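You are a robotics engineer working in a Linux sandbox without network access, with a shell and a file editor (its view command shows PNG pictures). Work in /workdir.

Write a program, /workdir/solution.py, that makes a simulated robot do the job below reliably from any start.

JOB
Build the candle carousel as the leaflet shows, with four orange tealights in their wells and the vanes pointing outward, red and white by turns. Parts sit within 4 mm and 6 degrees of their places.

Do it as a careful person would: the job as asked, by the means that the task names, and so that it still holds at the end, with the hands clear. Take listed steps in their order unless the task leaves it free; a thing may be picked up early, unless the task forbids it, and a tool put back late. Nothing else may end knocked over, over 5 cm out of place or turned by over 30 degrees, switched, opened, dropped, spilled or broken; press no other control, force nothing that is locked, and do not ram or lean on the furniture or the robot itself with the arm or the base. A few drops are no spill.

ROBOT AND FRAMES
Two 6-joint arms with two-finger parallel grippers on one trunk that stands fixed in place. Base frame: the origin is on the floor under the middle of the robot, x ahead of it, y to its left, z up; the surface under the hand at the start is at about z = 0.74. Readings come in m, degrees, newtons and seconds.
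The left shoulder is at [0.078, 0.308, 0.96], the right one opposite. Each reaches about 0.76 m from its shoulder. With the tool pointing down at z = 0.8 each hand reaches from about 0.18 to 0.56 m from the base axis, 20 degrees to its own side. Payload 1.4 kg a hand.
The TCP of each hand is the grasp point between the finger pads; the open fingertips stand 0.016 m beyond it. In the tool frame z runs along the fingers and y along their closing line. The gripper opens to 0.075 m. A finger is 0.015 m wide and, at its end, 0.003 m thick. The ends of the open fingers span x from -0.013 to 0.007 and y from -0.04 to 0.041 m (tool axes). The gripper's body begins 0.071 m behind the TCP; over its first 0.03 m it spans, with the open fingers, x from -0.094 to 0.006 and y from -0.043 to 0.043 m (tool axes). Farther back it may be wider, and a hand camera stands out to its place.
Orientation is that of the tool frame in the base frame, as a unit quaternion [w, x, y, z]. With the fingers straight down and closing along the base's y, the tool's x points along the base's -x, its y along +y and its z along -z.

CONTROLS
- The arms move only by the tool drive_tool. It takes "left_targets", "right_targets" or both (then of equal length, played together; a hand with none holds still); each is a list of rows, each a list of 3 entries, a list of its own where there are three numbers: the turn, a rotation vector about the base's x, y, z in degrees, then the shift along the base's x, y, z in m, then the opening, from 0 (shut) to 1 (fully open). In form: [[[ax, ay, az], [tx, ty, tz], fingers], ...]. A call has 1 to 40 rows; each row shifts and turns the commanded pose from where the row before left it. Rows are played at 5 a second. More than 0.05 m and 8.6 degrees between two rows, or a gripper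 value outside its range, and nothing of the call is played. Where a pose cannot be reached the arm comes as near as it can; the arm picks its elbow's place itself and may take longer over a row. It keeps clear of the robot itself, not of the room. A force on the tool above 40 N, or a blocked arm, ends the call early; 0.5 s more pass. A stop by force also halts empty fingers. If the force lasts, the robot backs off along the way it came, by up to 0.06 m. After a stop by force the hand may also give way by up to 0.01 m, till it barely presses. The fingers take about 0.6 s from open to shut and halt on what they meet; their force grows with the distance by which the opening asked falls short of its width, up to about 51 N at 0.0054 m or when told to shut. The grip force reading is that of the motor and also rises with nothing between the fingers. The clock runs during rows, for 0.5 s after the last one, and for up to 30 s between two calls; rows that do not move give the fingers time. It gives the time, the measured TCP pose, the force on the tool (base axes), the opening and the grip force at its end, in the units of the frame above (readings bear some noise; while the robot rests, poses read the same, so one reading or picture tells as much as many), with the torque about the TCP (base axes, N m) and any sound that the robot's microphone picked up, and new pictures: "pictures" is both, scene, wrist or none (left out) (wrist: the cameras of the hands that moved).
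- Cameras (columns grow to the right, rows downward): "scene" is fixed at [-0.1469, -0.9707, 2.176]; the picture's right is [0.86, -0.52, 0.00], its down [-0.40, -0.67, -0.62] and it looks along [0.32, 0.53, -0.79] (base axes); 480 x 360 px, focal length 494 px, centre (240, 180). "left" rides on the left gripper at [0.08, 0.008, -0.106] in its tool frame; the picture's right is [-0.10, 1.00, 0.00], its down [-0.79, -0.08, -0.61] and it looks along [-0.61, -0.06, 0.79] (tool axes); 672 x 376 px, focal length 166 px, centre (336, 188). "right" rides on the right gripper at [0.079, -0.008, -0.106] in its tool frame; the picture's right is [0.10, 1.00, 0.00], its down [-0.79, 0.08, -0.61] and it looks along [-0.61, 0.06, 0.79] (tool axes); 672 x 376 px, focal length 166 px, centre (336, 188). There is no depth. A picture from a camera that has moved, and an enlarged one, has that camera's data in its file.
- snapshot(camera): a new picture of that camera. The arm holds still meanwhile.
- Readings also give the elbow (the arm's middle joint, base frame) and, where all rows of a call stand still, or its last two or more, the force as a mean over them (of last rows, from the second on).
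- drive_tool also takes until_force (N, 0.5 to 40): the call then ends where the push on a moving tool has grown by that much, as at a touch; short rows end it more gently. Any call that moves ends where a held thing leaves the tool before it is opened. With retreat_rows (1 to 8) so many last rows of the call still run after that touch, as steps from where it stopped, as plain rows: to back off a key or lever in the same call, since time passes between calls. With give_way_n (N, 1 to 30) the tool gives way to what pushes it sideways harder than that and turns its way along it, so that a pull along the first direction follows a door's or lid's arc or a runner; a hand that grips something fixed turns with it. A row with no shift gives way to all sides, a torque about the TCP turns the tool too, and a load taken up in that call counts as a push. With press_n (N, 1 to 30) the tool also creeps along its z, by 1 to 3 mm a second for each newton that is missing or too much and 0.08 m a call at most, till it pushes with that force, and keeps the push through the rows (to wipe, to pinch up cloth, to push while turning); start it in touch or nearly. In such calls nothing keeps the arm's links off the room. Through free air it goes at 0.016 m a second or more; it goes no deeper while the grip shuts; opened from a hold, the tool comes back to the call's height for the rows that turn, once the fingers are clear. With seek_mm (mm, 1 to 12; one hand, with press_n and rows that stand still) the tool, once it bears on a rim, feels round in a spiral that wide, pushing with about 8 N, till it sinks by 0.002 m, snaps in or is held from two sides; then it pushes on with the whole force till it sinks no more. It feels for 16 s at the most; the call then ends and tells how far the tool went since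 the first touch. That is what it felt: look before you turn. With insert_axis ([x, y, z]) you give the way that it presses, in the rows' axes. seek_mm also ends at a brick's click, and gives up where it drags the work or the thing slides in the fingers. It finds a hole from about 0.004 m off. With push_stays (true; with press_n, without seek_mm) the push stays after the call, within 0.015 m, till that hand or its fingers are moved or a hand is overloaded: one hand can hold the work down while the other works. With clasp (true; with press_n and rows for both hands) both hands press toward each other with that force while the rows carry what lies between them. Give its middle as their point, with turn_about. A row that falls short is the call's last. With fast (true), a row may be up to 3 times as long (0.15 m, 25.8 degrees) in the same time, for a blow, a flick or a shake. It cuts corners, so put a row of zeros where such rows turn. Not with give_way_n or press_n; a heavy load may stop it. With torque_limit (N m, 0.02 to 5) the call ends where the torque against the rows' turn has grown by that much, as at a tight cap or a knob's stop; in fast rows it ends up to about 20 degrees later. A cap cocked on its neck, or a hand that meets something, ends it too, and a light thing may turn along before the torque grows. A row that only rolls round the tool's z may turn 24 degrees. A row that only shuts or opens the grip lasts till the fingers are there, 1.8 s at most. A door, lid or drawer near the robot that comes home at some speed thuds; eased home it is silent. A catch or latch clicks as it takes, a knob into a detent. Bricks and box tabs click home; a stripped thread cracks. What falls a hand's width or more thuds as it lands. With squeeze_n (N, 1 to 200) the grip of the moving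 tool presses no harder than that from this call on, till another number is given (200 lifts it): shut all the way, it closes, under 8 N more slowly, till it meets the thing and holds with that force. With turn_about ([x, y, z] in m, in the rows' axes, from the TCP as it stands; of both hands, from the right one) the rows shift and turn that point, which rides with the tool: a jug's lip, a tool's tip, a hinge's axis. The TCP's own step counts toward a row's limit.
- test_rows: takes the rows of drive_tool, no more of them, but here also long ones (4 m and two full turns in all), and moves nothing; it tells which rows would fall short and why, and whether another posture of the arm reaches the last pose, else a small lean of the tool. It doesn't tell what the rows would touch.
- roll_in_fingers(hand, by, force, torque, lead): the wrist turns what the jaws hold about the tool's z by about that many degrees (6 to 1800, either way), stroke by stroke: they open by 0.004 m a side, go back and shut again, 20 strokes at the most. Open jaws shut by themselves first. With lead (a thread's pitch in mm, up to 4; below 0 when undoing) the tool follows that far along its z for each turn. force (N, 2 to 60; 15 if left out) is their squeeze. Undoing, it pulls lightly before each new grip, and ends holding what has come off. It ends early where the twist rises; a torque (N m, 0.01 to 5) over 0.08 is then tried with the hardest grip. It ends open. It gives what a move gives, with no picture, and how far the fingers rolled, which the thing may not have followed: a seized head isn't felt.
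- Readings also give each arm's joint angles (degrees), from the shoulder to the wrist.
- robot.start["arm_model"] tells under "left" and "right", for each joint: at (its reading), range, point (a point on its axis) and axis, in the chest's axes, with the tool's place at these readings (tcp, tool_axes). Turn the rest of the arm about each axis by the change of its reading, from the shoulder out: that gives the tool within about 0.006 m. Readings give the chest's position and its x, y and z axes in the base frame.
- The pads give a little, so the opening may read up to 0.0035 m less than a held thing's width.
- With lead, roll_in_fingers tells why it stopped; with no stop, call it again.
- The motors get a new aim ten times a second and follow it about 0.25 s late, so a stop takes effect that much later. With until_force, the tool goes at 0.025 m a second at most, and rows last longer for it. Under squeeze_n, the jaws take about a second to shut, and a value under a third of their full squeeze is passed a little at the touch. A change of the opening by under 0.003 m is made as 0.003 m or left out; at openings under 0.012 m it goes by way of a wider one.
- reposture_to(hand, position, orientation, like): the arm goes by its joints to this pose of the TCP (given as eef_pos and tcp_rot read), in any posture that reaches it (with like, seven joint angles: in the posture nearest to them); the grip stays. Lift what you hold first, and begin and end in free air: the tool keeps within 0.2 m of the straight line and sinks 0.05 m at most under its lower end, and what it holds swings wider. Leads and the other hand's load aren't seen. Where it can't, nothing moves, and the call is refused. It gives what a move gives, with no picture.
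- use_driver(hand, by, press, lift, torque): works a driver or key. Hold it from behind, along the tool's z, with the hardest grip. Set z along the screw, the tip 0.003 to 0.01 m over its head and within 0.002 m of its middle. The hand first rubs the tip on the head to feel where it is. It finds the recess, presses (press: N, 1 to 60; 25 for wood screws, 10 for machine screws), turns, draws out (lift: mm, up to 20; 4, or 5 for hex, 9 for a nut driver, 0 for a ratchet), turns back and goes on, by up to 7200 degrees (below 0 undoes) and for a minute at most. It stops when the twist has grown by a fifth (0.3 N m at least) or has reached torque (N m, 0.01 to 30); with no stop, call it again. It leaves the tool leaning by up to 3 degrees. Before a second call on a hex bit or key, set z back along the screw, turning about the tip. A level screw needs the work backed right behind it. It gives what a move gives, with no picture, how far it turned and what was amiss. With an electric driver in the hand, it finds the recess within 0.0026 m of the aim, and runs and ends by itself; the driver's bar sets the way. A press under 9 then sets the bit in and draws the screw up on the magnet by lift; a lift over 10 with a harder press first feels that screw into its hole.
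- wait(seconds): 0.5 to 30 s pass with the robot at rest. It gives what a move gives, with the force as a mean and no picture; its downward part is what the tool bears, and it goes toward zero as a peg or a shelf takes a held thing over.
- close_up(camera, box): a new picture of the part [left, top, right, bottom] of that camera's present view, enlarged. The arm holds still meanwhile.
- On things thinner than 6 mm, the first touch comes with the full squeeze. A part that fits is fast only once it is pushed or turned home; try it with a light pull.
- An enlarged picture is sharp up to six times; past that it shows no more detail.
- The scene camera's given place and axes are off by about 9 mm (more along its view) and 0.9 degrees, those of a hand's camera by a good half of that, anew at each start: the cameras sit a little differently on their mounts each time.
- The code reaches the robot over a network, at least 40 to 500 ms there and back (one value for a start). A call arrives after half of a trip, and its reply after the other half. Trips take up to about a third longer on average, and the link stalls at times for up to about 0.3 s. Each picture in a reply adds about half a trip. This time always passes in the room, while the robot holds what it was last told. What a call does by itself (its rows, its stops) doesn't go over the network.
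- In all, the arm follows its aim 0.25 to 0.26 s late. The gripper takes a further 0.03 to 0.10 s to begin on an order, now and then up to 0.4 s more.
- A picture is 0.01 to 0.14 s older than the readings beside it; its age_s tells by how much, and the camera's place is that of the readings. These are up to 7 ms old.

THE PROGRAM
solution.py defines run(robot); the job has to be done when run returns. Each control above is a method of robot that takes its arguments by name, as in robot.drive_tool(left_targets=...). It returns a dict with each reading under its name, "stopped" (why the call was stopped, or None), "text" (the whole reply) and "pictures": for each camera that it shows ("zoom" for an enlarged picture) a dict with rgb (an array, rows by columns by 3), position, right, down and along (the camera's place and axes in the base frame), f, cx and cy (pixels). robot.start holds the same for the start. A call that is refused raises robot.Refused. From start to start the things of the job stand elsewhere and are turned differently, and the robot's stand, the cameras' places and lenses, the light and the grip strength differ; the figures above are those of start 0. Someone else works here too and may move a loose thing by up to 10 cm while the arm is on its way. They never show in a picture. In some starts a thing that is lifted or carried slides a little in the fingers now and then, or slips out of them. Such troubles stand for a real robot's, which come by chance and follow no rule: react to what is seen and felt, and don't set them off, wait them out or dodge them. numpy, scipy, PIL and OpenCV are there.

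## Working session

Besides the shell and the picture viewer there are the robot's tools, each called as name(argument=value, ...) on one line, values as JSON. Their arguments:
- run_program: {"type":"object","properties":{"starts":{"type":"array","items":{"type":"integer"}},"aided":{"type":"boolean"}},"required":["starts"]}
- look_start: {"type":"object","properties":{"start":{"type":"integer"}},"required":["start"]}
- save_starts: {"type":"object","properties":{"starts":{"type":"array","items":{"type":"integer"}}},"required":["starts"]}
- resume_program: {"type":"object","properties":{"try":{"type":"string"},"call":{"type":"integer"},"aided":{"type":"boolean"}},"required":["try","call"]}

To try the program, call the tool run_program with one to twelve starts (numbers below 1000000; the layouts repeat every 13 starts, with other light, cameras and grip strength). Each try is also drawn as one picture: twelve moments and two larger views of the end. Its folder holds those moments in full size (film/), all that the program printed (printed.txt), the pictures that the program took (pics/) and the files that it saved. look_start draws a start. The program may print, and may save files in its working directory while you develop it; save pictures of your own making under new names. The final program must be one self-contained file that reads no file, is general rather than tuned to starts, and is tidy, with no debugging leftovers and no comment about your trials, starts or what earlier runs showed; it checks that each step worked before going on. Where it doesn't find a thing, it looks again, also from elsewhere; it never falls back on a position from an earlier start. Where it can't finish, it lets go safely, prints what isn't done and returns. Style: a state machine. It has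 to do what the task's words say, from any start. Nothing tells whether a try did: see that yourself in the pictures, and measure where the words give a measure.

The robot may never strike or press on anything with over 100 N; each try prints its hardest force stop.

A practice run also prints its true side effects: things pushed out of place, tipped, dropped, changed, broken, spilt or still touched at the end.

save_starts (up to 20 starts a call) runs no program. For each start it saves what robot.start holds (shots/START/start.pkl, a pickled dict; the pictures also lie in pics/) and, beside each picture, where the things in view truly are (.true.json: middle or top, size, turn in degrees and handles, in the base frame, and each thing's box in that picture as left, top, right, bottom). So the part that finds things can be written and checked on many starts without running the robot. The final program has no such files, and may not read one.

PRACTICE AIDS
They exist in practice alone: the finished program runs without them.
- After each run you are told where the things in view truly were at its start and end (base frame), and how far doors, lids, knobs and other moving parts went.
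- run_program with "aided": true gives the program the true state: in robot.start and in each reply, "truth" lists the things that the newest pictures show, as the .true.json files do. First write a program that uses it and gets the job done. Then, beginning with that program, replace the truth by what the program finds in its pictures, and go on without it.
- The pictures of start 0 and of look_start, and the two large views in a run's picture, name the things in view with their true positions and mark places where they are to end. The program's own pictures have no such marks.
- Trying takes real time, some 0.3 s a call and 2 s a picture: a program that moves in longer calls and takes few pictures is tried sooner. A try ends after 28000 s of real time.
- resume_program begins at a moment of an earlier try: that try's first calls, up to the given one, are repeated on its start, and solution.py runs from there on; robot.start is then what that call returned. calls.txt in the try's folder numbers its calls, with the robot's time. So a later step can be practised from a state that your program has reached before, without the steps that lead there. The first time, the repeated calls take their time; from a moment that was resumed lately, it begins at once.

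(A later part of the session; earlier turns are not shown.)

```bash
cd /workdir && cat src/c_sight.py src/g_scene.py
```

```text
# ---------------------------------------------------------------- pictures

def ramp(x, a, b):
    return np.clip((x - a) / (b - a), 0, 1)


def doubt(shift, turn):
    """Covariance of a pose that is known to within shift (mm) and turn (degrees), per axis."""
    return np.diag(np.r_[np.ones(3) * shift * MM, np.ones(3) * turn * RAD] ** 2)


class Lens:
    """A pinhole camera at the pose C."""

    def __init__(self, C, f, size, centre=None):
        self.C, self.f, self.size = C, f, np.array(size)
        self.centre = (self.size / 2 if centre is None else np.array(centre)) - 0.5

    @property
    def eye(self):
        return self.C[:3, 3]

    def project(self, P):
        """Pixels and depths of points."""
        X = (P - self.eye) @ self.C[:3, :3]
        return X[..., :2] / np.maximum(X[..., 2:], 1e-3) * self.f + self.centre, X[..., 2]

    def rays(self, uv):
        xy = (np.asarray(uv, float) - self.centre) / self.f
        return unit(np.concatenate([xy, np.ones(xy.shape[:-1] + (1,))], -1) @ self.C[:3, :3].T)

    def on_level(self, uv, z):
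        """Where the pixels' rays meet the level plane at height z."""
        d = self.rays(uv)
        return self.eye + d * ((z - self.eye[2]) / np.minimum(d[..., 2:], -1e-3))

    def inside(self, uv, margin=0):
        return ((uv >= margin) & (uv <= self.size - 1 - margin)).all(-1)

    def silhouette(self, pieces, T):
        mask = np.zeros(self.size[::-1], np.uint8)
        for corners in pieces:
            uv, depth = self.project(apply(T, corners))
            if depth.min() > 0.004:
                cv2.fillConvexPoly(mask, cv2.convexHull((np.clip(uv, -2e4, 2e4) * 8).astype(np.int32)), 1, shift=3)
        return mask

    def edge_points(self, shape, T, blockers=()):
        """The shape's edge samples that this picture shows, and their outward normals in it."""
        eye = apply(inv(T), self.eye)
        P, along, out, tone, facing, outline = shape.edges(eye)
        X = apply(T, P)
        uv, depth = self.project(X)
        index = np.flatnonzero(facing & (depth > 0.02) & self.inside(uv, 3))
        index = index[~shape.hides(P[index], eye)]
        for other, B in blockers:
            B = inv(B)
            index = index[~other.hides(apply(B, X[index]), apply(B, self.eye), 0.6 * MM)]
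        t = self.project(apply(T, P[index] + 1e-4 * along[index]))[0] - uv[index]
        broadside = np.linalg.norm(t, axis=1) * depth[index] / self.f > 2e-5
        index, t = index[broadside], unit(t[broadside])
        n = np.column_stack([t[:, 1], -t[:, 0]])
        away = self.project(apply(T, P[index] + 1e-4 * out[index]))[0] - uv[index]
        n *= np.where((n * away).sum(1) < 0, -1, 1)[:, None]
        return index, P[index], uv[index], n, tone[index], outline[index]

    def towards(self, point, pixel, half, plumb=False):
        """A small camera at the same place with the point in its middle, where a pixel is that wide.
        If it is plumb, it shows level things undistorted."""
        C = pose(frame(-EZ, EX) if plumb else frame(point - self.eye, self.C[:3, 0]), self.eye)
        X = apply(inv(C), point)
        return Lens(C, X[2] / pixel, (2 * half + 1, 2 * half + 1), half + 0.5 - X[:2] / pixel)


class View(Lens):
    """One picture; cast is its camera's colour cast, as red over green and green over blue."""

    UNSEEN = 0.3
    TABLE_TINT = np.array([-0.06, 0.06])

    def __init__(self, picture, C, cast=(0, 0)):
        super().__init__(C, picture['f'], picture['rgb'].shape[1::-1], (picture['cx'], picture['cy']))
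        self.rgb = cv2.GaussianBlur(picture['rgb'].astype(np.float32), (0, 0), 0.7)
        self.cast, self.maps = cast, {}

    def chroma(self):
        r, g, b = np.moveaxis(np.log(cv2.GaussianBlur(self.rgb, (0, 0), 0.8) + 8), 2, 0)
        return r - g - float(self.cast[0]), g - b - float(self.cast[1]), np.exp(np.maximum(r, g)) - 8

    def table_cast(self, P):
        """The colour cast, taken from a grid of points most of which lie on the pale table top."""
        rg, gb, light = (self.sample(x, self.project(P)[0], 0) for x in self.chroma())
        tints, tint = np.stack([rg, gb], -1)[(light > 100) & (light < 245)], self.TABLE_TINT
        for window in (0.25, 0.12, 0.06):
            near = tints[np.abs(tints - tint).max(1) < window]
            tint = np.median(near, axis=0) if len(near) else tint
        return self.cast + tint - self.TABLE_TINT

    def chance(self, colour):
        """For each pixel, how well it has the colour."""
        if not self.maps:
            rg, gb, light = self.chroma()
            grey = ramp(np.abs(gb - 0.05), 0.16, 0.11) * ramp(rg, 0.17, 0.11)
            warm = ramp(rg + gb, 0.24, 0.36) * ramp(rg - gb, 0.35, 0.2)
            self.maps = {'red': ramp(rg - gb, 0.2, 0.4) * ramp(rg, 0.3, 0.45),
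                         'green': ramp(rg, -0.17, -0.28),
                         'wood': warm * ramp(gb, 0.75, 0.6) * ramp(light, 30, 50),
                         'wax': warm * ramp(light + 60 * ramp(rg, 0.32, 0.42), 150, 195) * ramp(rg, 0.03, 0.08),
                         'brass': ramp(gb, 0.5, 0.7),
                         'white': np.maximum(grey * ramp(rg, -0.04, -0.01) * ramp(light, 100, 135),
                                             ramp(self.rgb[..., 0], 238, 250) * ramp(self.rgb[..., 2], 205, 220)),
                         'black': ramp(light, 120, 95) * ramp(np.abs(rg) + np.abs(gb), 0.35, 0.25)}
        return self.maps[colour]

    def sample(self, image, uv, outside=None):
        uv = np.asarray(uv, np.float32)
        border = cv2.BORDER_REPLICATE if outside is None else cv2.BORDER_CONSTANT
        return cv2.remap(image, uv[..., 0], uv[..., 1], cv2.INTER_LINEAR, borderMode=border, borderValue=outside or 0)

    def field(self, colour, P, masks):
        """The colour's chance at a grid of points; undecided where the picture doesn't show them."""
        chance = self.chance(colour).copy()
        for pieces, T in masks:
            chance[self.silhouette(pieces, T) > 0] = self.UNSEEN
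        uv = self.project(P)[0]
        rows, columns = np.array(uv.shape[:2]) // 2
        stride = np.linalg.norm(uv[rows, columns] - uv[rows, columns - 1])
        return self.sample(cv2.GaussianBlur(chance, (0, 0), np.clip(0.4 * stride, 0.3, 6)), uv, self.UNSEEN)

    def find_edges(self, uv, n, tone, reach):
        """Along each normal: offsets and strengths of the three clearest colour steps."""
        pitch = max(0.5, reach / 16)
        s = np.arange(-reach - 2 * pitch, reach + 2.5 * pitch, pitch)
        line = uv[:, None] + s[:, None] * n[:, None]
        side = np.column_stack([n[:, 1], -n[:, 0]])[:, None] * 1.3
        profile = sum(self.sample(self.rgb, line + k * side) for k in (-1, 0, 1)) / 3
        drop = (profile[:, :-2] - profile[:, 2:]) / (0.4 * profile[:, 1:-1].mean(2, keepdims=True) + 30)
        drop /= min(2 * pitch, 2.0)
        grey = drop.mean(2)
        plain = np.sqrt(grey ** 2 + 1.5 * ((drop - grey[..., None]) ** 2).sum(2))
        score = np.where((tone == 0)[:, None], plain, np.einsum('nsc,nc->ns', drop, TONE_WAYS[tone]))
        a, b, c = score[:, :-2], score[:, 1:-1], score[:, 2:]
        peak = np.where((b > a) & (b >= c) & (b > 0.015), b, 0)
        offset = s[2:-2] + pitch * np.clip(0.5 * (c - a) / (2 * b - a - c + 1e-9), -0.5, 0.5)
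        best = np.argsort(-peak, axis=1)[:, :3]
        return np.take_along_axis(offset, best, 1), np.take_along_axis(peak, best, 1)


class Fit:
    """A shape moved from the pose T (with that covariance) until its edges lie on those of a picture."""

    def __init__(self, view, shape, T, covariance, blockers=()):
        self.view, self.T, self.covariance = view, T, covariance
        self.support, self.shown = 0.0, 0.0
        middle = apply(T, shape.middle)
        self.range = np.linalg.norm(middle - view.eye)
        scale = view.f / self.range
        across = np.eye(3) - np.outer(*[unit(middle - view.eye)] * 2)
        shifting, turning = np.trace(across @ covariance[:3, :3]), np.trace(covariance[3:, 3:])
        slack = math.sqrt(shifting / 2 + turning * shape.radius ** 2 / 4)
        finest = max(2.5, 0.5 * MM * scale)
        reach = np.clip(2.5 * slack * scale, 1.5 * finest, 40)
        shown = view.edge_points(shape, T, blockers)[1]
        size = np.linalg.norm(shown - shown.mean(0), axis=1).mean() if len(shown) > 9 else shape.radius
        self.vague = block_diag(np.outer(*[(middle - view.eye) * (0.001 + shape.vague / size)] * 2), np.zeros((3, 3)))
        prior = block_diag(np.linalg.inv(covariance + self.vague), (0.3 + 0.06 * MM * scale) ** -2)
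        grow = 0.0
        for reach in np.geomspace(reach, finest, int(math.log(reach / finest) / 0.6) + 2):
            _, P, uv, n, tone, outline = view.edge_points(shape, self.T, blockers)
            if outline.sum() < 10:
                return
            offset, strength = view.find_edges(uv, n, tone, reach)
            target = (uv * n).sum(1)[:, None] + offset
            trust = strength ** 2 / (strength + 0.08) / (strength[:, :1] + 1e-6) * np.where(outline, 1.0, 0.5)[:, None]
            density = min(1.0, 120 / len(P), shape.step * MM * scale / 3)
            for spread in np.maximum(reach * np.array([0.7, 0.5, 0.35, 0.25]), 0.6):
                X = apply(self.T, P)
                uv, depth = view.project(X)
                miss = target - ((uv * n).sum(1) + grow * outline)[:, None]
                share = trust / (1 + (miss / spread) ** 2) ** 2
                share *= share / (share.sum(1, keepdims=True) + 1e-9) * density / max(spread, 0.8) ** 2
                g = np.column_stack([n * view.f, -((uv - view.centre) * n).sum(1)]) / depth[:, None] @ view.C[:3, :3].T
                J = np.column_stack([g, np.cross(X - self.T[:3, 3], g), outline])
                info, pull = (J.T * share.sum(1)) @ J, J.T @ (share * miss).sum(1)
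                step = np.linalg.solve(info + prior, pull + prior @ np.r_[gap(self.T, T), -grow])
                self.T, grow = nudged(self.T, step), grow + step[6]
        met = ((np.abs(miss) < 0.48 * finest) & (strength > 0.025)).any(1) & outline
        self.support = met.sum() / outline.sum()
        self.shown = outline.sum() * shape.step * MM / (2 * math.pi * min(shape.radius, 0.035))
        self.weigh(info, pull - info @ step, prior[6, 6], grow, shape)

    def weigh(self, info, pull, stiffness, grow, shape):
        """Sums the picture up as: rows @ (the step from T to the true pose) = values, within noise."""
        lean = info[:6, 6] / (info[6, 6] + stiffness)
        info, pull = info[:6, :6] - np.outer(lean, info[6, :6]), pull[:6] - lean * (pull[6] - stiffness * grow)
        gains, ways = np.linalg.eigh(info)
        root = np.sqrt(np.maximum(gains, 1e-3))
        self.rows = root[:, None] * ways.T
        self.values = ways.T @ pull / root * (gains > 1)
        lever = carry(self.T[:3, 3] - apply(self.T, shape.middle))
        flaw = doubt(0.08, 0.1 + 0.1 * MM / shape.radius / RAD) + self.vague
        self.noise = np.eye(6) + self.rows @ lever @ flaw @ lever.T @ self.rows.T
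        gain = self.covariance @ self.rows.T @ np.linalg.inv(self.rows @ self.covariance @ self.rows.T + self.noise)
        self.covariance = self.covariance - gain @ self.rows @ self.covariance


class Match:
    """Compares silhouettes of a kind of thing with its colour round one point of a picture."""

    def __init__(self, view, kind, point, masks, play=0.0):
        self.kind = kind
        half, play = int(1.3 * kind.span / kind.pixel) + 4, int(play * kind.span / kind.pixel)
        self.lens, self.wide = (view.towards(point, kind.pixel, size, kind.level) for size in (half, half + play))
        self.middle = np.array([half, half])
        grid = np.stack(np.meshgrid(*map(np.arange, self.wide.size)), -1)
        self.field = view.field(kind.colour, view.eye + 0.3 * self.wide.rays(grid), masks)

    def best(self, T):
        """The best likeness of the silhouette at T within the play, and the pixel where it is found."""
        mask = self.lens.silhouette(self.kind.patch, T)
        band = cv2.dilate(mask, np.ones((5, 5), np.uint8)) - mask
        kernel = (mask / (mask.sum() + 1) - band / (band.sum() + 1)).astype(np.float32)
        _, likeness, _, at = cv2.minMaxLoc(cv2.matchTemplate(self.field, kernel, cv2.TM_CCORR))
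        return likeness, self.middle + at

    def guesses(self, floor, count):
        """The likeliest poses in which the thing may lie on a floor of that height."""
        found, kind = [], self.kind
        for R, rise in kind.lies:
            likeness, uv = self.best(pose(R, self.lens.on_level(self.middle, floor + rise) - R @ kind.heart))
            found.append((likeness, pose(R, self.wide.on_level(uv, floor + rise) - R @ kind.heart)))
        chosen = []
        for likeness, T in sorted(found, key=lambda f: -f[0])[:12 * count]:
            if likeness > 0.25 and all(kind.turn_between(T, other) > 28 * RAD for other in chosen):
                chosen.append(T)
        return chosen[:count]


def likeness(view, kind, T, masks):
    return Match(view, kind, apply(T, kind.heart), masks).best(T)[0]


# ---------------------------------------------------------------- the scene

INVENTORY = list(FLAT) + [HUB, TREE] + [TEALIGHT] * 4 + [FINIAL, SPINDLE] + list(VANES) * 3
WARM = ('wood', 'wax', 'brass')
GRID = 0.003
WORK_AREA = np.stack(np.meshgrid(np.arange(0.1, 0.8, GRID), np.arange(-0.62, 0.66, GRID), TABLE + 0.02), -1)[:, :, 0]


def highest(marked):
    """Of some pairs of a mark and a finding, the one with the highest mark."""
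    return max(marked, key=lambda pair: pair[0], default=(0, None))


class Scene:
    """Both arms and all things, kept up to date from the hand cameras."""

    def __init__(self, robot):
        self.belief = Belief()
        self.arms = [Arm(robot, side, self.belief) for side in ('left', 'right')]
        self.arms[1].partner, self.arms[0].partner = self.arms
        self.things = [Thing(self.belief, kind) for kind in INVENTORY]
        self.base, self.surveyed = self.things[0], False

    def of_kind(self, *kinds):
        return [t for t in self.things if t.kind in kinds]

    def loose(self):
        return [t for t in self.things if t.kind not in FLAT and not t.seat]

    def blockers(self, *skip):
        found = [(t.shape, t.T) for t in self.things if t.known and t not in skip]
        return found + [(s, arm.T) for arm in self.arms if arm not in skip for s in (jaws(arm.width), PALM)]

    def masks(self, kind, skip=None):
        """What has to be left out of a picture before the kind's colour is judged."""
        alike = WARM if kind.colour in WARM else (kind.colour,)
        masks = [(jaws(arm.width).pieces + PALM.pieces[:2], arm.T) for arm in self.arms]
        for t in self.things:
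            if t.known and t is not skip and (t.kind.colour in alike or kind in BOARDS or t.kind is LEAFLET):
                masks.append((t.shape.pieces, t.T))
            elif t.known and t.kind in BOARDS and kind.colour in WARM[:2]:
                masks.append((t.shape.pieces[1:], t.T))
        return masks

    def look(self, arm, node, points, border=0.006):
        """A picture of some points of the node, wide enough for what is in doubt."""
        H = node.against(arm.camera)
        return arm.look(points, border + 2 * math.sqrt(np.trace(H[:3] @ self.belief.P @ H[:3].T)))

    def weigh(self, arm, node, fit):
        """Corrects the belief by a fit, unless the two are too far apart for both to be right."""
        step, H = gap(node.T, fit.T), fit.rows @ node.against(arm.camera)
        values, turn = fit.values + fit.rows @ step, np.linalg.norm(step[3:])
        bend = doubt(turn * (0.1 * turn + 0.5 * np.linalg.norm(step[:3])) / MM, 0.3 * turn ** 2 / RAD)
        noise = fit.noise + fit.rows @ bend @ fit.rows.T
        surprise = values @ np.linalg.solve(H @ self.belief.P @ H.T + noise, values)
        note('surprise', surprise)
        if surprise > 45:
            return False
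        self.belief.correct(H, values, noise * max(1.0, surprise / 12))
        fit.view.C = arm.camera.T
        return True

    def measure(self, arm, view, node, shape, least=0.55):
        """Fits the shape where the node is thought to be; tells whether the picture bears that out."""
        view.C, H = arm.camera.T, node.against(arm.camera)
        fit = Fit(view, shape, node.T, H @ self.belief.P @ H.T * 1.5 + doubt(0.2, 0.2), self.blockers(node))
        note('fit', arm.side, node, fit, least)
        return fit.support >= least and fit.shown > 0.12 and self.weigh(arm, node, fit)

    def track(self, arm, view, thing, slack, tries=20):
        """Measures a thing that may have shifted by slack (a covariance in its parent's axes), if it is still there."""
        if self.measure(arm, view, thing, thing.shape, 0.75):
            return True
        H, kind = thing.against(arm.camera), thing.kind
        covariance = H @ self.belief.P @ H.T + thing.axes() @ slack @ thing.axes().T + doubt(1.5, 0.5)
        blockers, masks = self.blockers(thing), self.masks(kind, thing)
        steps = RANDOM.multivariate_normal(np.zeros(6), covariance, tries) * np.linspace(0, 1.3, tries)[:, None]
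        fits = [Fit(view, thing.shape, nudged(thing.T, step), covariance / 2, blockers) for step in steps]
        fits = sorted(fits, key=lambda fit: -fit.support)[:6]
        mark, fit = highest((fit.support + 0.2 * likeness(view, kind, fit.T, masks), fit) for fit in fits)
        note('track', kind.name, round(mark, 2), round(fit.support, 2), gap(thing.T, fit.T) / np.repeat([MM, RAD], 3))
        if mark < 0.55 or fit.shown < 0.12:
            return False
        seen = inv(view.C) @ kind.nearest(fit.T, thing.T)
        if self.weigh_again(arm, view, thing, seen):
            return True
        if mark < 0.72:
            return False
        thing.loosen(slack)
        arm.unsettle(np.full(6, 0.7))
        return self.weigh_again(arm, view, thing, seen)

    def settle(self, thing):
        """Corrects the belief where it has the thing sunk into the table or a board."""
        corners = thing.corners
        depths = TABLE - corners[:, 2]
        for board in self.of_kind(*BOARDS):
            on_board = apply(inv(board.T), corners)
            over = (np.abs(on_board) < BOARD_TOP.max(0) - 0.004)[:, :2].all(1)
            depths = np.where(over, -on_board[:, 2], depths)
        k = np.argmax(depths)
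        note('settle', round(depths[k] / MM, 1))
        if depths[k] > 0:
            self.belief.correct(thing.jacobian(corners[k])[2:3], depths[k:k + 1], (0.5 * MM) ** 2)

    def seeds(self, view, kind, skip=None):
        """Places where the picture has a spot of the kind's colour and size that nothing known explains."""
        if kind is LEAFLET:
            return [self.base.middle + (x, y, -0.003) for x, y in ((0.22, 0.03), (0.3, -0.05))]
        if kind in BOARDS:
            return [p for p in [self.beside_base(kind)] if view.inside(view.project(p)[0])]
        field = ramp(view.field(kind.colour, WORK_AREA, self.masks(kind, skip)), 0.35, 0.9)
        size = kind.blob / GRID
        spots = cv2.GaussianBlur(field, (0, 0), size) - cv2.GaussianBlur(field, (0, 0), 2.2 * size)
        peaks = (spots == ndimage.maximum_filter(spots, int(kind.span / GRID))) & (spots > 0.12)
        return WORK_AREA[peaks][np.argsort(-spots[peaks])]

    def first_doubt(self, kind, view, T):
        """How well a silhouette tells the pose: well across the line of sight, poorly along it."""
        if kind in FLAT:
            return doubt(12, 5) if kind is BASE else doubt([14, 14, 4], [1, 1, 4])
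        ray = unit(apply(T, kind.heart) - view.eye)
        covariance = doubt(2, 11)
        covariance[:3, :3] += np.outer(ray, ray) * (0.008 / min(ray[2], -0.4)) ** 2
        lever = carry(T[:3, 3] - apply(T, kind.heart))
        return lever @ covariance @ lever.T

    def guesses(self, view, thing, point):
        kind, floor = thing.kind, TABLE + (0 if thing.kind in FLAT else 0.006)
        if self.base.known and kind not in FLAT:
            top = view.on_level(view.project(point)[0], self.base.T[2, 3])
            floor = top[2] if np.abs(apply(inv(self.base.T), top)).max() < 0.075 else floor
        match = Match(view, kind, point, self.masks(kind, thing), 0.8 if kind in BOARDS else 0.6)
        return match.guesses(floor, 8 if kind.folds == 1 else 4)

    def board_of(self, kind):
        return self.of_kind(VANE_BOARD if kind in VANES + (VANE_BOARD,) else SPINDLE_BOARD)[0]

    def rack_of(self, thing):
        """The board in one of whose holes the thing stands, if there is one."""
        board = self.board_of(thing.kind)
        steps = [gap(board.T @ place, thing.T) for place in RACKED.get(thing.kind, []) if board.known]
        upright = thing.T[2, 2] > math.cos(15 * RAD)
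        return board if upright and any(np.linalg.norm(step[:3]) < 0.015 for step in steps) else None

    def beside_base(self, kind):
        """Roughly where the kind's board lies: the vanes come on the right of the base, the other parts on its left."""
        board = self.board_of(kind)
        return board.middle if board.known else self.base.middle + (0, -0.27 if board.kind is VANE_BOARD else 0.29, 0)

    def likely(self, kind, point):
        """Whether the point is on or near the board on which the kind comes."""
        board = self.board_of(kind)
        return kind in FLAT or (board.known and (np.abs(apply(inv(board.T), point))[:2] < (0.23, 0.19)).all())

    def judge(self, thing, T, views, covariance=None):
        """Refines a guess in each of the pictures in turn; gives how well they bear it out, and the result."""
        kind, marks, blockers, masks = thing.kind, [], self.blockers(thing), self.masks(thing.kind, thing)
        covariance = self.first_doubt(kind, views[0], T) if covariance is None else covariance
        for view in views:
            fit = Fit(view, kind.shape, T, covariance, blockers)
            marks.append(math.sqrt(fit.support * max(likeness(view, kind, fit.T, masks), 0)))
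            T, covariance = fit.T, fit.covariance + doubt(1.5, 1.5)
        return np.mean(marks), T

    def adopt(self, arm, view, thing, T, covariance=None):
        """Takes the thing to be where a search of the picture has found it."""
        T = thing.kind.nearest(T, thing.T)
        seen = inv(view.C) @ T
        if thing.kind in FLAT:
            level = pose(frame(EZ, T[:3, 0]), [*T[:2, 3], TABLE - thing.shape.corners[:, 2].min()])
            thing.reset(level, None, doubt([40, 40, 0.1 if thing is self.base else 1], [0.03, 0.03, 10]))
        else:
            thing.reset(T, None, covariance)
        thing.known = True
        self.weigh_again(arm, view, thing, seen)
        return True

    def weigh_again(self, arm, view, thing, seen):
        """Weighs a pose in the camera's frame that may be far from the belief, in two goes."""
        for _ in range(2):
            fit = Fit(view, thing.shape, view.C @ seen, doubt(2, 2), self.blockers(thing))
            if not fit.support or not self.weigh(arm, thing, fit):
                return False
        return True

    def find(self, arm, view, thing, points):
        """Searches the picture round the points for the thing; points that lead nowhere are used up.
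        One picture tells poorly how a thing leans, so the free holes of its rack are tried first."""
        kind, board = thing.kind, self.board_of(thing.kind)
        for T in [board.T @ place for place in RACKED.get(kind, []) if board.known]:
            if not any(t.known and np.linalg.norm(t.T[:3, 3] - T[:3, 3]) < 0.015 for t in self.loose()):
                mark, T = self.judge(thing, T, [view], doubt(3, 2))
                note('find', 'racked', kind.name, round(mark, 2))
                if mark > kind.mark * (1 if kind in VANES else 0.65):
                    return self.adopt(arm, view, thing, T, doubt(4, 3))
        while points:
            mark, T = highest(self.judge(thing, T, [view]) for T in self.guesses(view, thing, points.pop(0)))
            note('find', kind.name, round(mark, 2), T if T is None else apply(T, kind.heart))
            if mark > kind.mark:
                return self.adopt(arm, view, thing, T, 2 * self.first_doubt(kind, view, T))
        return False

    def sight_base(self, arm, view):
        """Measures the base, which ties the arms together, also where it shows far from where it is expected."""
        base = self.base
        if self.measure(arm, view, base, base.shape, 0.7):
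            return True
        guesses = [T for point in self.seeds(view, BASE, base)[:2] for T in self.guesses(view, base, point)]
        mark, T = highest(self.judge(base, T, [view]) for T in guesses)
        note('base again', round(mark, 2))
        if mark < BASE.mark:
            return False
        if not self.weigh_again(arm, view, base, inv(view.C) @ BASE.nearest(T, base.T)):
            self.adopt(arm, view, base, T)
        return True

    def scan(self, arm, view, kinds=INVENTORY, anywhere=False):
        """Looks in the picture for the things that are missing."""
        for kind in dict.fromkeys(kinds):
            missing = [t for t in self.of_kind(kind) if not t.known]
            points = self.seeds(view, kind) if missing else []
            points = [p for p in points if anywhere or self.likely(kind, p)][:len(missing) + 3]
            for thing in missing:
                if self.find(arm, view, thing, points):
                    points = [p for p in points if np.linalg.norm(p - thing.middle) > 0.6 * kind.span]
```

```bash
cd /workdir && cat src/b_shapes.py src/d_parts.py src/e_belief.py
```

```text
# ---------------------------------------------------------------- shapes

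MM = 0.001

# How a colour falls when an edge is crossed from the inside; 'any' takes every step.
TONES = {'any': (0, 0, 0), 'red': (0.9, -1.2, 0), 'yellow': (0, 1.1, -1.5), 'green': (-1.5, 1.4, 0),
         'warm': (1.0, 0, -1.1), 'dark': (-0.33, -0.33, -0.33)}
TONE_WAYS = np.array(list(TONES.values()))


class Shape:
    """A body as convex pieces (for hiding and bumping) and sampled edges (for fitting), drawn in mm.
    step is the spacing of the samples, vague by how much it may look too large or too small."""

    def __init__(self, step=1.5, vague=0.12):
        self.vague = vague * MM
        self.step, self.hulls, self.cones, self.rows, self.pieces, self.skin = step, [], [], [], [], []

    def line(self, a, b, n1, n2, out, tone):
        """A straight edge between the faces with normals n1 and n2."""
        a, b = np.array(a, float), np.array(b, float)
        for s in self.spread(np.linalg.norm(b - a)):
            self.rows.append(np.r_[(a + s * (b - a)) * MM, unit(b - a), n1, n2, out, list(TONES).index(tone)])

    def spread(self, length):
        n = int(length / self.step + 0.3)
        return (np.arange(n) + 0.8) / (n + 0.6)

    def circle(self, centre, r, n1=(0, 1), n2=(0, 1), out=1, tone='any'):
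        """A level circle; the normals of its faces are given as (outward, upward)."""
        n = max(12, int(2 * math.pi * r / self.step))
        for e in map(heading, (np.arange(n) + 0.5) * 2 * math.pi / n):
            f1, f2 = unit(n1[0] * e + n1[1] * EZ), unit(n2[0] * e + n2[1] * EZ)
            away = out * e if n1 == n2 else f1 + f2
            self.rows.append(np.r_[(centre + r * e) * MM, cross(EZ, e), f1, f2, away, list(TONES).index(tone)])

    def socket(self, centre, way, half=4.28):
        """The mouth of a square hole in a level face."""
        corners = [centre + half * (a * way + b * cross(EZ, way)) for a, b in ((-1, -1), (1, -1), (1, 1), (-1, 1))]
        for a, b in zip(corners, corners[1:] + corners[:1]):
            self.line(a, b, EZ, EZ, a + b - 2 * np.array(centre), 'dark')

    def solid(self, corners, ridges=()):
        """A convex piece; points along its ridges stand for it when it is tested against another."""
        corners = np.array(corners, float) * MM
        planes = ConvexHull(corners).equations
        self.hulls.append(planes[np.unique(np.round(planes, 5) + 0.0, axis=0, return_index=True)[1]])
        self.pieces.append(corners)
        for i, j in ridges:
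            n = int(np.linalg.norm(corners[i] - corners[j]) / (3 * self.step * MM)) + 2
            self.skin.append(np.linspace(corners[i], corners[j], n))

    def prism(self, lower, upper, tone='any', keep=None):
        """The body between two matching convex polygons; keep(a, b) tells which edges show in pictures."""
        lower, upper = np.array(lower, float), np.array(upper, float)
        middle, n = np.vstack([lower, upper]).mean(0), len(lower)
        rings = [(k + i, k + (i + 1) % n) for k in (0, n) for i in range(n)]
        self.solid(np.vstack([lower, upper]), rings + [(i, n + i) for i in range(n)])

        def face(a, b, c):
            v = unit(cross(b - a, c - a))
            return v if v @ (a - middle) > 0 else -v

        sides = [face(lower[i], lower[(i + 1) % n], upper[i]) for i in range(n)]
        for i in range(n):
            edges = [(lower[i], upper[i], sides[i - 1])]
            edges += [(ring[i], ring[(i + 1) % n], face(*ring[:3])) for ring in (lower, upper)]
            for a, b, other in edges:
                if tone and (keep is None or keep(a, b)):
                    self.line(a, b, other, sides[i], other + sides[i], tone)

    def box(self, low, high, tone='any', keep=None):
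        ring = [(low[0], low[1]), (high[0], low[1]), (high[0], high[1]), (low[0], high[1])]
        self.prism([(*c, low[2]) for c in ring], [(*c, high[2]) for c in ring], tone, keep)

    def turned(self, profile, tone='any', rims=True):
        """A body of revolution about z; profile lists (radius, height) from the bottom up."""
        points = [(0.0, profile[0][1])] + list(profile) + [(0.0, profile[-1][1])]
        normals = [tuple(unit([z1 - z0, r0 - r1])) for (r0, z0), (r1, z1) in zip(points, points[1:])]
        for (r, z), n1, n2 in zip(profile, normals, normals[1:]):
            if rims and n1[0] * n2[1] - n1[1] * n2[0] > 0:
                self.circle(z * EZ, r, n1, n2, tone=tone)
        for (r0, z0), (r1, z1) in zip(profile, profile[1:]):
            if z1 > z0:
                n = 8 if max(r0, r1) < 9 else 20
                around = np.array([heading(a) for a in np.arange(n) * 2 * math.pi / n])
                self.solid(np.vstack([around * r0 + z0 * EZ, around * r1 + z1 * EZ]), [(i, n + i) for i in range(n)])
                self.cones.append((r0 * MM, z0 * MM, r1 * MM, z1 * MM, self.spread(z1 - z0), list(TONES).index(tone)))

    def done(self):
        self.rows = np.array(self.rows).reshape(-1, 16)
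        self.planes, self.starts = np.vstack(self.hulls), np.cumsum([0] + [len(h) for h in self.hulls[:-1]])
        self.corners = np.vstack(self.pieces)
        self.skin = np.unique(np.round(np.vstack(self.skin), 5), axis=0)
        self.low, self.high = self.corners.min(0), self.corners.max(0)
        self.middle = (self.low + self.high) / 2
        self.radius = np.linalg.norm(self.corners - self.middle, axis=1).max()
        return self

    def hides(self, P, eye, skin=-5e-5):
        """Which points lie behind or inside the shape (grown by skin); a piece round the eye hides nothing."""
        rays = eye - P
        s = np.clip(((self.middle - P) * rays).sum(1) / (rays * rays).sum(1), 0, 1)
        hidden = np.linalg.norm(P + s[:, None] * rays - self.middle, axis=1) < self.radius + skin
        if hidden.any():
            a = P[hidden] @ self.planes[:, :3].T + self.planes[:, 3] - skin
            b = self.planes[:, :3] @ eye + self.planes[:, 3] - skin
            t = a / (a - b + 1e-15)
            enter = np.maximum.reduceat(np.where(a > 0, np.where(b > 0, 2, t), 0), self.starts, axis=1)
            leave = np.minimum.reduceat(np.where((a <= 0) & (b > 0), t, 1), self.starts, axis=1)
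            hidden[hidden] = ((enter < leave) & (np.maximum.reduceat(b, self.starts) > 0)).any(1)
        return hidden

    def distance(self, P, enough, radii=0.0):
        """About how far the nearest of some balls is from the shape, if less than enough; below zero inside."""
        radii = np.broadcast_to(radii, len(P))
        near = np.maximum(self.low - P, P - self.high).max(1) < enough + radii
        if not near.any():
            return enough
        heights = np.maximum.reduceat(P[near] @ self.planes[:, :3].T + self.planes[:, 3], self.starts, axis=1)
        return min(enough, (heights.min(1) - radii[near]).min())

    def edges(self, eye):
        """All edge samples: points, tangents, outward ways, tones, 'faces the eye', 'is outline'."""
        rows = [self.rows]
        for r0, z0, r1, z1, s, tone in self.cones:
            slope = (r1 - r0) / (z1 - z0)
            c = (r0 + slope * (eye[2] - z0)) / (math.hypot(eye[0], eye[1]) + 1e-9)
            for side in (1, -1):
                e = heading(math.atan2(eye[1], eye[0]) + side * math.acos(max(-1, min(1, c))))
                a, b = e * r0 + z0 * EZ, e * r1 + z1 * EZ
                look = unit(eye - a) * (abs(c) < 0.97)
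                rest = np.concatenate([unit(b - a), look, -look, e - slope * EZ, [tone]])
                rows.append(np.hstack([a + s[:, None] * (b - a), np.tile(rest, (len(s), 1))]))
        rows = np.vstack(rows)
        P = rows[:, :3]
        look = unit(eye - P)
        f1, f2 = (look * rows[:, 6:9]).sum(1), (look * rows[:, 9:12]).sum(1)
        flat = (rows[:, 6:9] == rows[:, 9:12]).all(1)
        return P, rows[:, 3:6], rows[:, 12:15], rows[:, 15].astype(int), np.maximum(f1, f2) > 0.03, (f1 * f2 < 0) | flat


def clearance(a, A, b, B, enough):
    """About how far the shapes a at A and b at B are apart, if less than enough."""
    if np.linalg.norm(apply(A, a.middle) - apply(B, b.middle)) > a.radius + b.radius + enough:
        return enough
    M = inv(B) @ A
    return a.distance(apply(inv(M), b.skin), b.distance(apply(M, a.skin), enough))


def block(low, high, step=10):
    s = Shape(step)
    s.box(low, high, None)
    return s.done()


# ---------------------------------------------------------------- the things of the job

TABLE = 0.74
WELLS = [np.array([a, b, 0]) * 50.26 for a in (1, -1) for b in (1, -1)]
SOCKETS = [k * math.pi / 3 for k in range(6)]
SOCKET_RADIUS = 21.6
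BLADE_AXIS, BLADE_PITCH = 6.25, 30 * RAD


def square(half, z):
    return [(-half, -half, z), (half, -half, z), (half, half, z), (-half, half, z)]


def base_shape():
    s = Shape(3)
    s.box((-82, -82, -26), (82, 82, 0), keep=lambda a, b: max(a[2], b[2]) == 0)
    rings = [(np.zeros(3), 31.97, 28.19, 'red')] + [(well, 24.67, 21.56, 'yellow') for well in WELLS]
    for centre, outer, inner, tone in rings:
        s.circle(centre, outer, tone=tone)
        s.circle(centre, inner, out=-1, tone=tone)
    return s.done()


def board_shape(*racks):
    s = Shape(4)
    s.box((-130, -110, -9), (130, 110, 0), keep=lambda a, b: min(a[2], b[2]) == 0)
    for x0, x1, y0, y1, height in racks:
        s.box((x0, y0, 0), (x1, y1, height))
    return s.done()


def leaflet_shape():
    s = Shape(5)
    lean = np.array([math.sin(31 * RAD), 0, math.cos(31 * RAD)])
    ends = [[(0, y, 0), (200, y, 0), 300 * lean + y * EY] for y in (-240, 240)]
    s.prism(*ends, keep=lambda a, b: a[0] == b[0] == 0)
    for y in (-210, 210):
        s.line(y * EY, 100 * lean + y * EY, cross(lean, EY), cross(lean, EY), y * EY, 'any')
    return s.done()


def tealight_shape():
    s = Shape(vague=0.45)
    s.turned([(19, 0), (19, 14.7)], rims=False)
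    s.cones.clear()
    s.circle(14.8 * EZ, 18.6, tone='warm')
    return s.done()


def spindle_shape():
    s = Shape()
    s.turned([(1.5, 0), (3, 3), (3, 147), (1, 150)], 'yellow', rims=False)
    s.circle(150 * EZ, 1, (1, 0.5), (0, 1), tone='any')
    s.circle(np.zeros(3), 1.5, (0, -1), (1, -0.5), tone='any')
    return s.done()


def tree_shape():
    s = Shape()
    s.turned([(12, 0), (12, 12), (25, 12), (25, 22), (20, 28), (20, 38), (15, 44), (15, 54),
              (10, 60), (10, 70), (5, 76)])
    return s.done()


def hub_shape():
    s = Shape()
    s.turned([(29.9, -30), (29.9, -1), (28.9, 0)])
    for a in SOCKETS:
        s.socket(SOCKET_RADIUS * heading(a), heading(a))
    return s.done()


def finial_shape():
    s = Shape()
    s.turned([(1.5, -10), (3, -8.5), (3, 0), (8, 0), (8, 25), (1, 41)], 'yellow', rims=False)
    s.circle(np.zeros(3), 8, (0, -1), (1, 0), tone='yellow')
    return s.done()


def vane_shape():
    s = Shape()
    s.box((-4, -4, 0), (28.7, 4, 12.5))
    s.prism(square(4, -12), square(4, 0))
    s.prism(square(2.5, -13.5), square(4, -12))
    rim = [(26, 9.1), (72, 22), (80, 18), (84, 8)]
    rim = [(x, -y) for x, y in rim] + rim[::-1]
    s.prism(*[[rot(BLADE_PITCH * EX) @ (x, y, z) + BLADE_AXIS * EZ for x, y in rim] for z in (-1.07, 1.07)])
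    return s.done()


def turns(yaws, rolls=(0,), pitches=(0,)):
    return [rot(y * RAD * EZ) @ rot(p * RAD * EY) @ rot(r * RAD * EX) for y in yaws for p in pitches for r in rolls]


class Kind:
    """What a sort of thing looks like and how it may lie. patch is the part of it that has its colour;
    a level one is searched for as if seen from straight above."""

    def __init__(self, name, shape, colour, blob, lies, pixel=2.0, patch=None, folds=0, mark=0.75, level=False):
        self.name, self.shape, self.colour, self.pixel, self.folds = name, shape, colour, pixel * MM, folds
        self.patch = patch or shape.pieces
        points = np.vstack(self.patch)
        self.heart = (points.min(0) + points.max(0)) / 2
        self.span = np.linalg.norm(points - self.heart, axis=1).max()
        self.blob, self.mark, self.level = blob * MM, mark, level or np.ptp(points[:, 2]) < 0.1 * self.span
        self.squeeze = 12 if colour == 'wax' else 25
        self.lies = [(R, -((shape.corners - self.heart) @ R[2]).min()) for R in lies]

    def turn_between(self, A, B):
        """By how much two poses differ in their turn, leaving out what looks the same (folds: 0 is round)."""
        return np.linalg.norm(gap(self.nearest(A, B), B)[3:])

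    def nearest(self, T, other):
        """Of the poses that look the same as T, the one that is turned most like the other."""
        M = T[:3, :3].T @ other[:3, :3]
        spin = math.atan2(M[1, 0] - M[0, 1], M[0, 0] + M[1, 1])
        return T @ pose(rot(EZ * (spin - (wrap(spin, 2 * math.pi / self.folds) if self.folds else 0))))


def disc(r, z):
    return [np.array([r * heading(a) + z * EZ for a in np.arange(20) * math.pi / 10]) * MM]


def leaning(*leans):
    return turns([0]) + turns(range(0, 360, 15), pitches=leans)


BOARD_TOP = np.array(square(1, 0)) * (0.13, 0.11, 1)
LEAFLET_FOOT = [np.array([(x, y, 1.66 * x) for x in (0, 0.015) for y in (-0.21, 0.21)])]
VANE_LIES = turns(range(0, 360, 12), range(0, 360, 30), (-14, 0, 14))

BASE = Kind('base', base_shape(), 'wood', 55, turns(range(0, 90, 5)), 5, folds=4, mark=0.65, level=True)
VANE_BOARD = Kind('vane board', board_shape((-93, 103, -24, -4, 15), (-93, 103, 88, 108, 15)), 'black', 80,
                  turns(range(-40, 41, 5)), 6, [BOARD_TOP.clip(None, (1, 0.086, 1))], 1, 0.52)
SPINDLE_BOARD = Kind('spindle board', board_shape((80.5, 109, -20.5, 101, 22)), 'black', 80,
                     turns(range(-40, 41, 5)), 6, [BOARD_TOP], 1, 0.6)
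LEAFLET = Kind('leaflet', leaflet_shape(), 'white', 40, turns(range(-21, 22, 3)), 5, LEAFLET_FOOT, 1, 0.45)
TEALIGHT = Kind('tealight', tealight_shape(), 'wax', 11, leaning(15, 30), 1.2, disc(18.4, 15))
SPINDLE = Kind('spindle', spindle_shape(), 'brass', 4, turns([0]) + turns(range(0, 180, 4), pitches=(78, 90, 102)),
               1.8, mark=0.64)
TREE = Kind('tree', tree_shape(), 'green', 14, leaning(18, 40, 65, 88, 106), mark=0.68)
HUB = Kind('hub', hub_shape(), 'wood', 18, leaning(15, 30, 90), folds=6)
FINIAL = Kind('finial', finial_shape(), 'brass', 6, leaning(75, 90, 105), 1.2)
RED_VANE = Kind('red vane', vane_shape(), 'red', 10, VANE_LIES, folds=1)
WHITE_VANE = Kind('white vane', RED_VANE.shape, 'white', 10, VANE_LIES, folds=1)

BOARDS = (VANE_BOARD, SPINDLE_BOARD)
FLAT = (BASE, LEAFLET) + BOARDS
VANES = (RED_VANE, WHITE_VANE)
PLAY = {SPINDLE: doubt(0.5, 2), HUB: doubt((2.5, 2.5, 0.7), (2.5, 2.5, 5))}
VANE_HOLES = [pose(rot(-EZ * math.pi / 2), (x, y, 0.015)) for x in (-0.076, 0.004, 0.084) for y in (-0.014, 0.098)]
RACKED = {SPINDLE: [pose(None, (0.0947, 0.076, 0.002))], FINIAL: [pose(None, (0.0947, 0.006, 0.022))],
          RED_VANE: VANE_HOLES, WHITE_VANE: VANE_HOLES}


# ---------------------------------------------------------------- what is known, and how well

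class Setback(Exception):
    """A step did not work out."""


class Vanished(Setback):
    """A thing is not to be seen where it should be."""


class Belief:
    """One Kalman filter over the flaws of both arms and the poses of all things."""

    def __init__(self):
        self.P, self.members = np.zeros((0, 0)), []

    def enrol(self, member, covariance):
        n = len(self.P)
        self.P = block_diag(self.P, covariance)
        self.members.append(member)
        return slice(n, len(self.P))

    def correct(self, H, values, noise):
        PH = self.P @ H.T
        gain = PH @ np.linalg.inv(H @ PH + noise)
        self.P = self.P - gain @ PH.T
        self.P = (self.P + self.P.T) / 2
        for member in self.members:
            member.absorb(gain[member.slot] @ values)

    def fade(self, slot, keep, covariance):
        """Keeps only that share of what is known of the slot, and adds new doubt."""
        self.P[slot] *= np.reshape(keep, (-1, 1))
        self.P[:, slot] *= keep
        self.P[slot, slot] += covariance


class Node:
    """A frame that rides on a parent frame, or stands in the room if it has none."""

    def __init__(self, belief, local, parent, covariance):
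        self.belief, self.local, self.parent = belief, local, parent
        self.slot = belief.enrol(self, covariance)

    @property
    def T(self):
        return self.parent.T @ self.local if self.parent else self.local

    def absorb(self, step):
        self.local = nudged(self.local, step)

    def own_jacobian(self):
        return np.eye(6)

    def jacobian(self, point):
        """How the filter's state shifts this frame at a point of the room, and turns it."""
        J = self.parent.jacobian(point) if self.parent else np.zeros((6, len(self.belief.P)))
        J[:, self.slot] += carry(point - self.T[:3, 3]) @ self.axes() @ self.own_jacobian()
        return J

    def axes(self):
        return np.kron(np.eye(2), self.parent.T[:3, :3] if self.parent else np.eye(3))

    def against(self, other):
        """The jacobian of this frame as seen from another."""
        point = self.T[:3, 3]
        return self.jacobian(point) - (other.jacobian(point) if other else 0)

    def attach(self, parent):
        """From now on the frame rides on that parent."""
        T, J, M = self.T, self.against(parent), np.eye(len(self.belief.P))
        self.parent, self.local = parent, inv(parent.T) @ T if parent else T
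        M[self.slot] = self.axes().T @ J
        self.belief.P = M @ self.belief.P @ M.T

    def reset(self, local, parent, covariance):
        self.local, self.parent = local, parent
        self.belief.fade(self.slot, 0.0, covariance)

    def loosen(self, covariance):
        self.belief.fade(self.slot, 1.0, covariance)

    @contextlib.contextmanager
    def supposed(self, local):
        """For planning: as if the frame stood otherwise."""
        local, self.local = self.local, local
        try:
            yield
        finally:
            self.local = local

    def spun(self, spin):
        return self.local @ pose(rot(EZ * spin))


class Thing(Node):
    """One thing of the job. seat is its place once it has been put there."""

    def __init__(self, belief, kind):
        super().__init__(belief, np.eye(4), None, doubt(1, 1))
        self.kind, self.shape = kind, kind.shape
        self.known, self.seat = False, None

    @property
    def middle(self):
        return apply(self.T, self.shape.middle)

    @property
    def corners(self):
        return apply(self.T, self.shape.corners)

    def sight(self, point=None, radius=0.05):
        """Points that stand for the thing (near a point) when a view of it is planned, and the thing."""
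        P = apply(self.T, np.vstack([self.shape.skin, self.shape.rows[::3, :3]]))
        P = P if point is None else P[np.linalg.norm(P - point, axis=1) < radius]
        return P[RANDOM.permutation(len(P))[:60]], self
```

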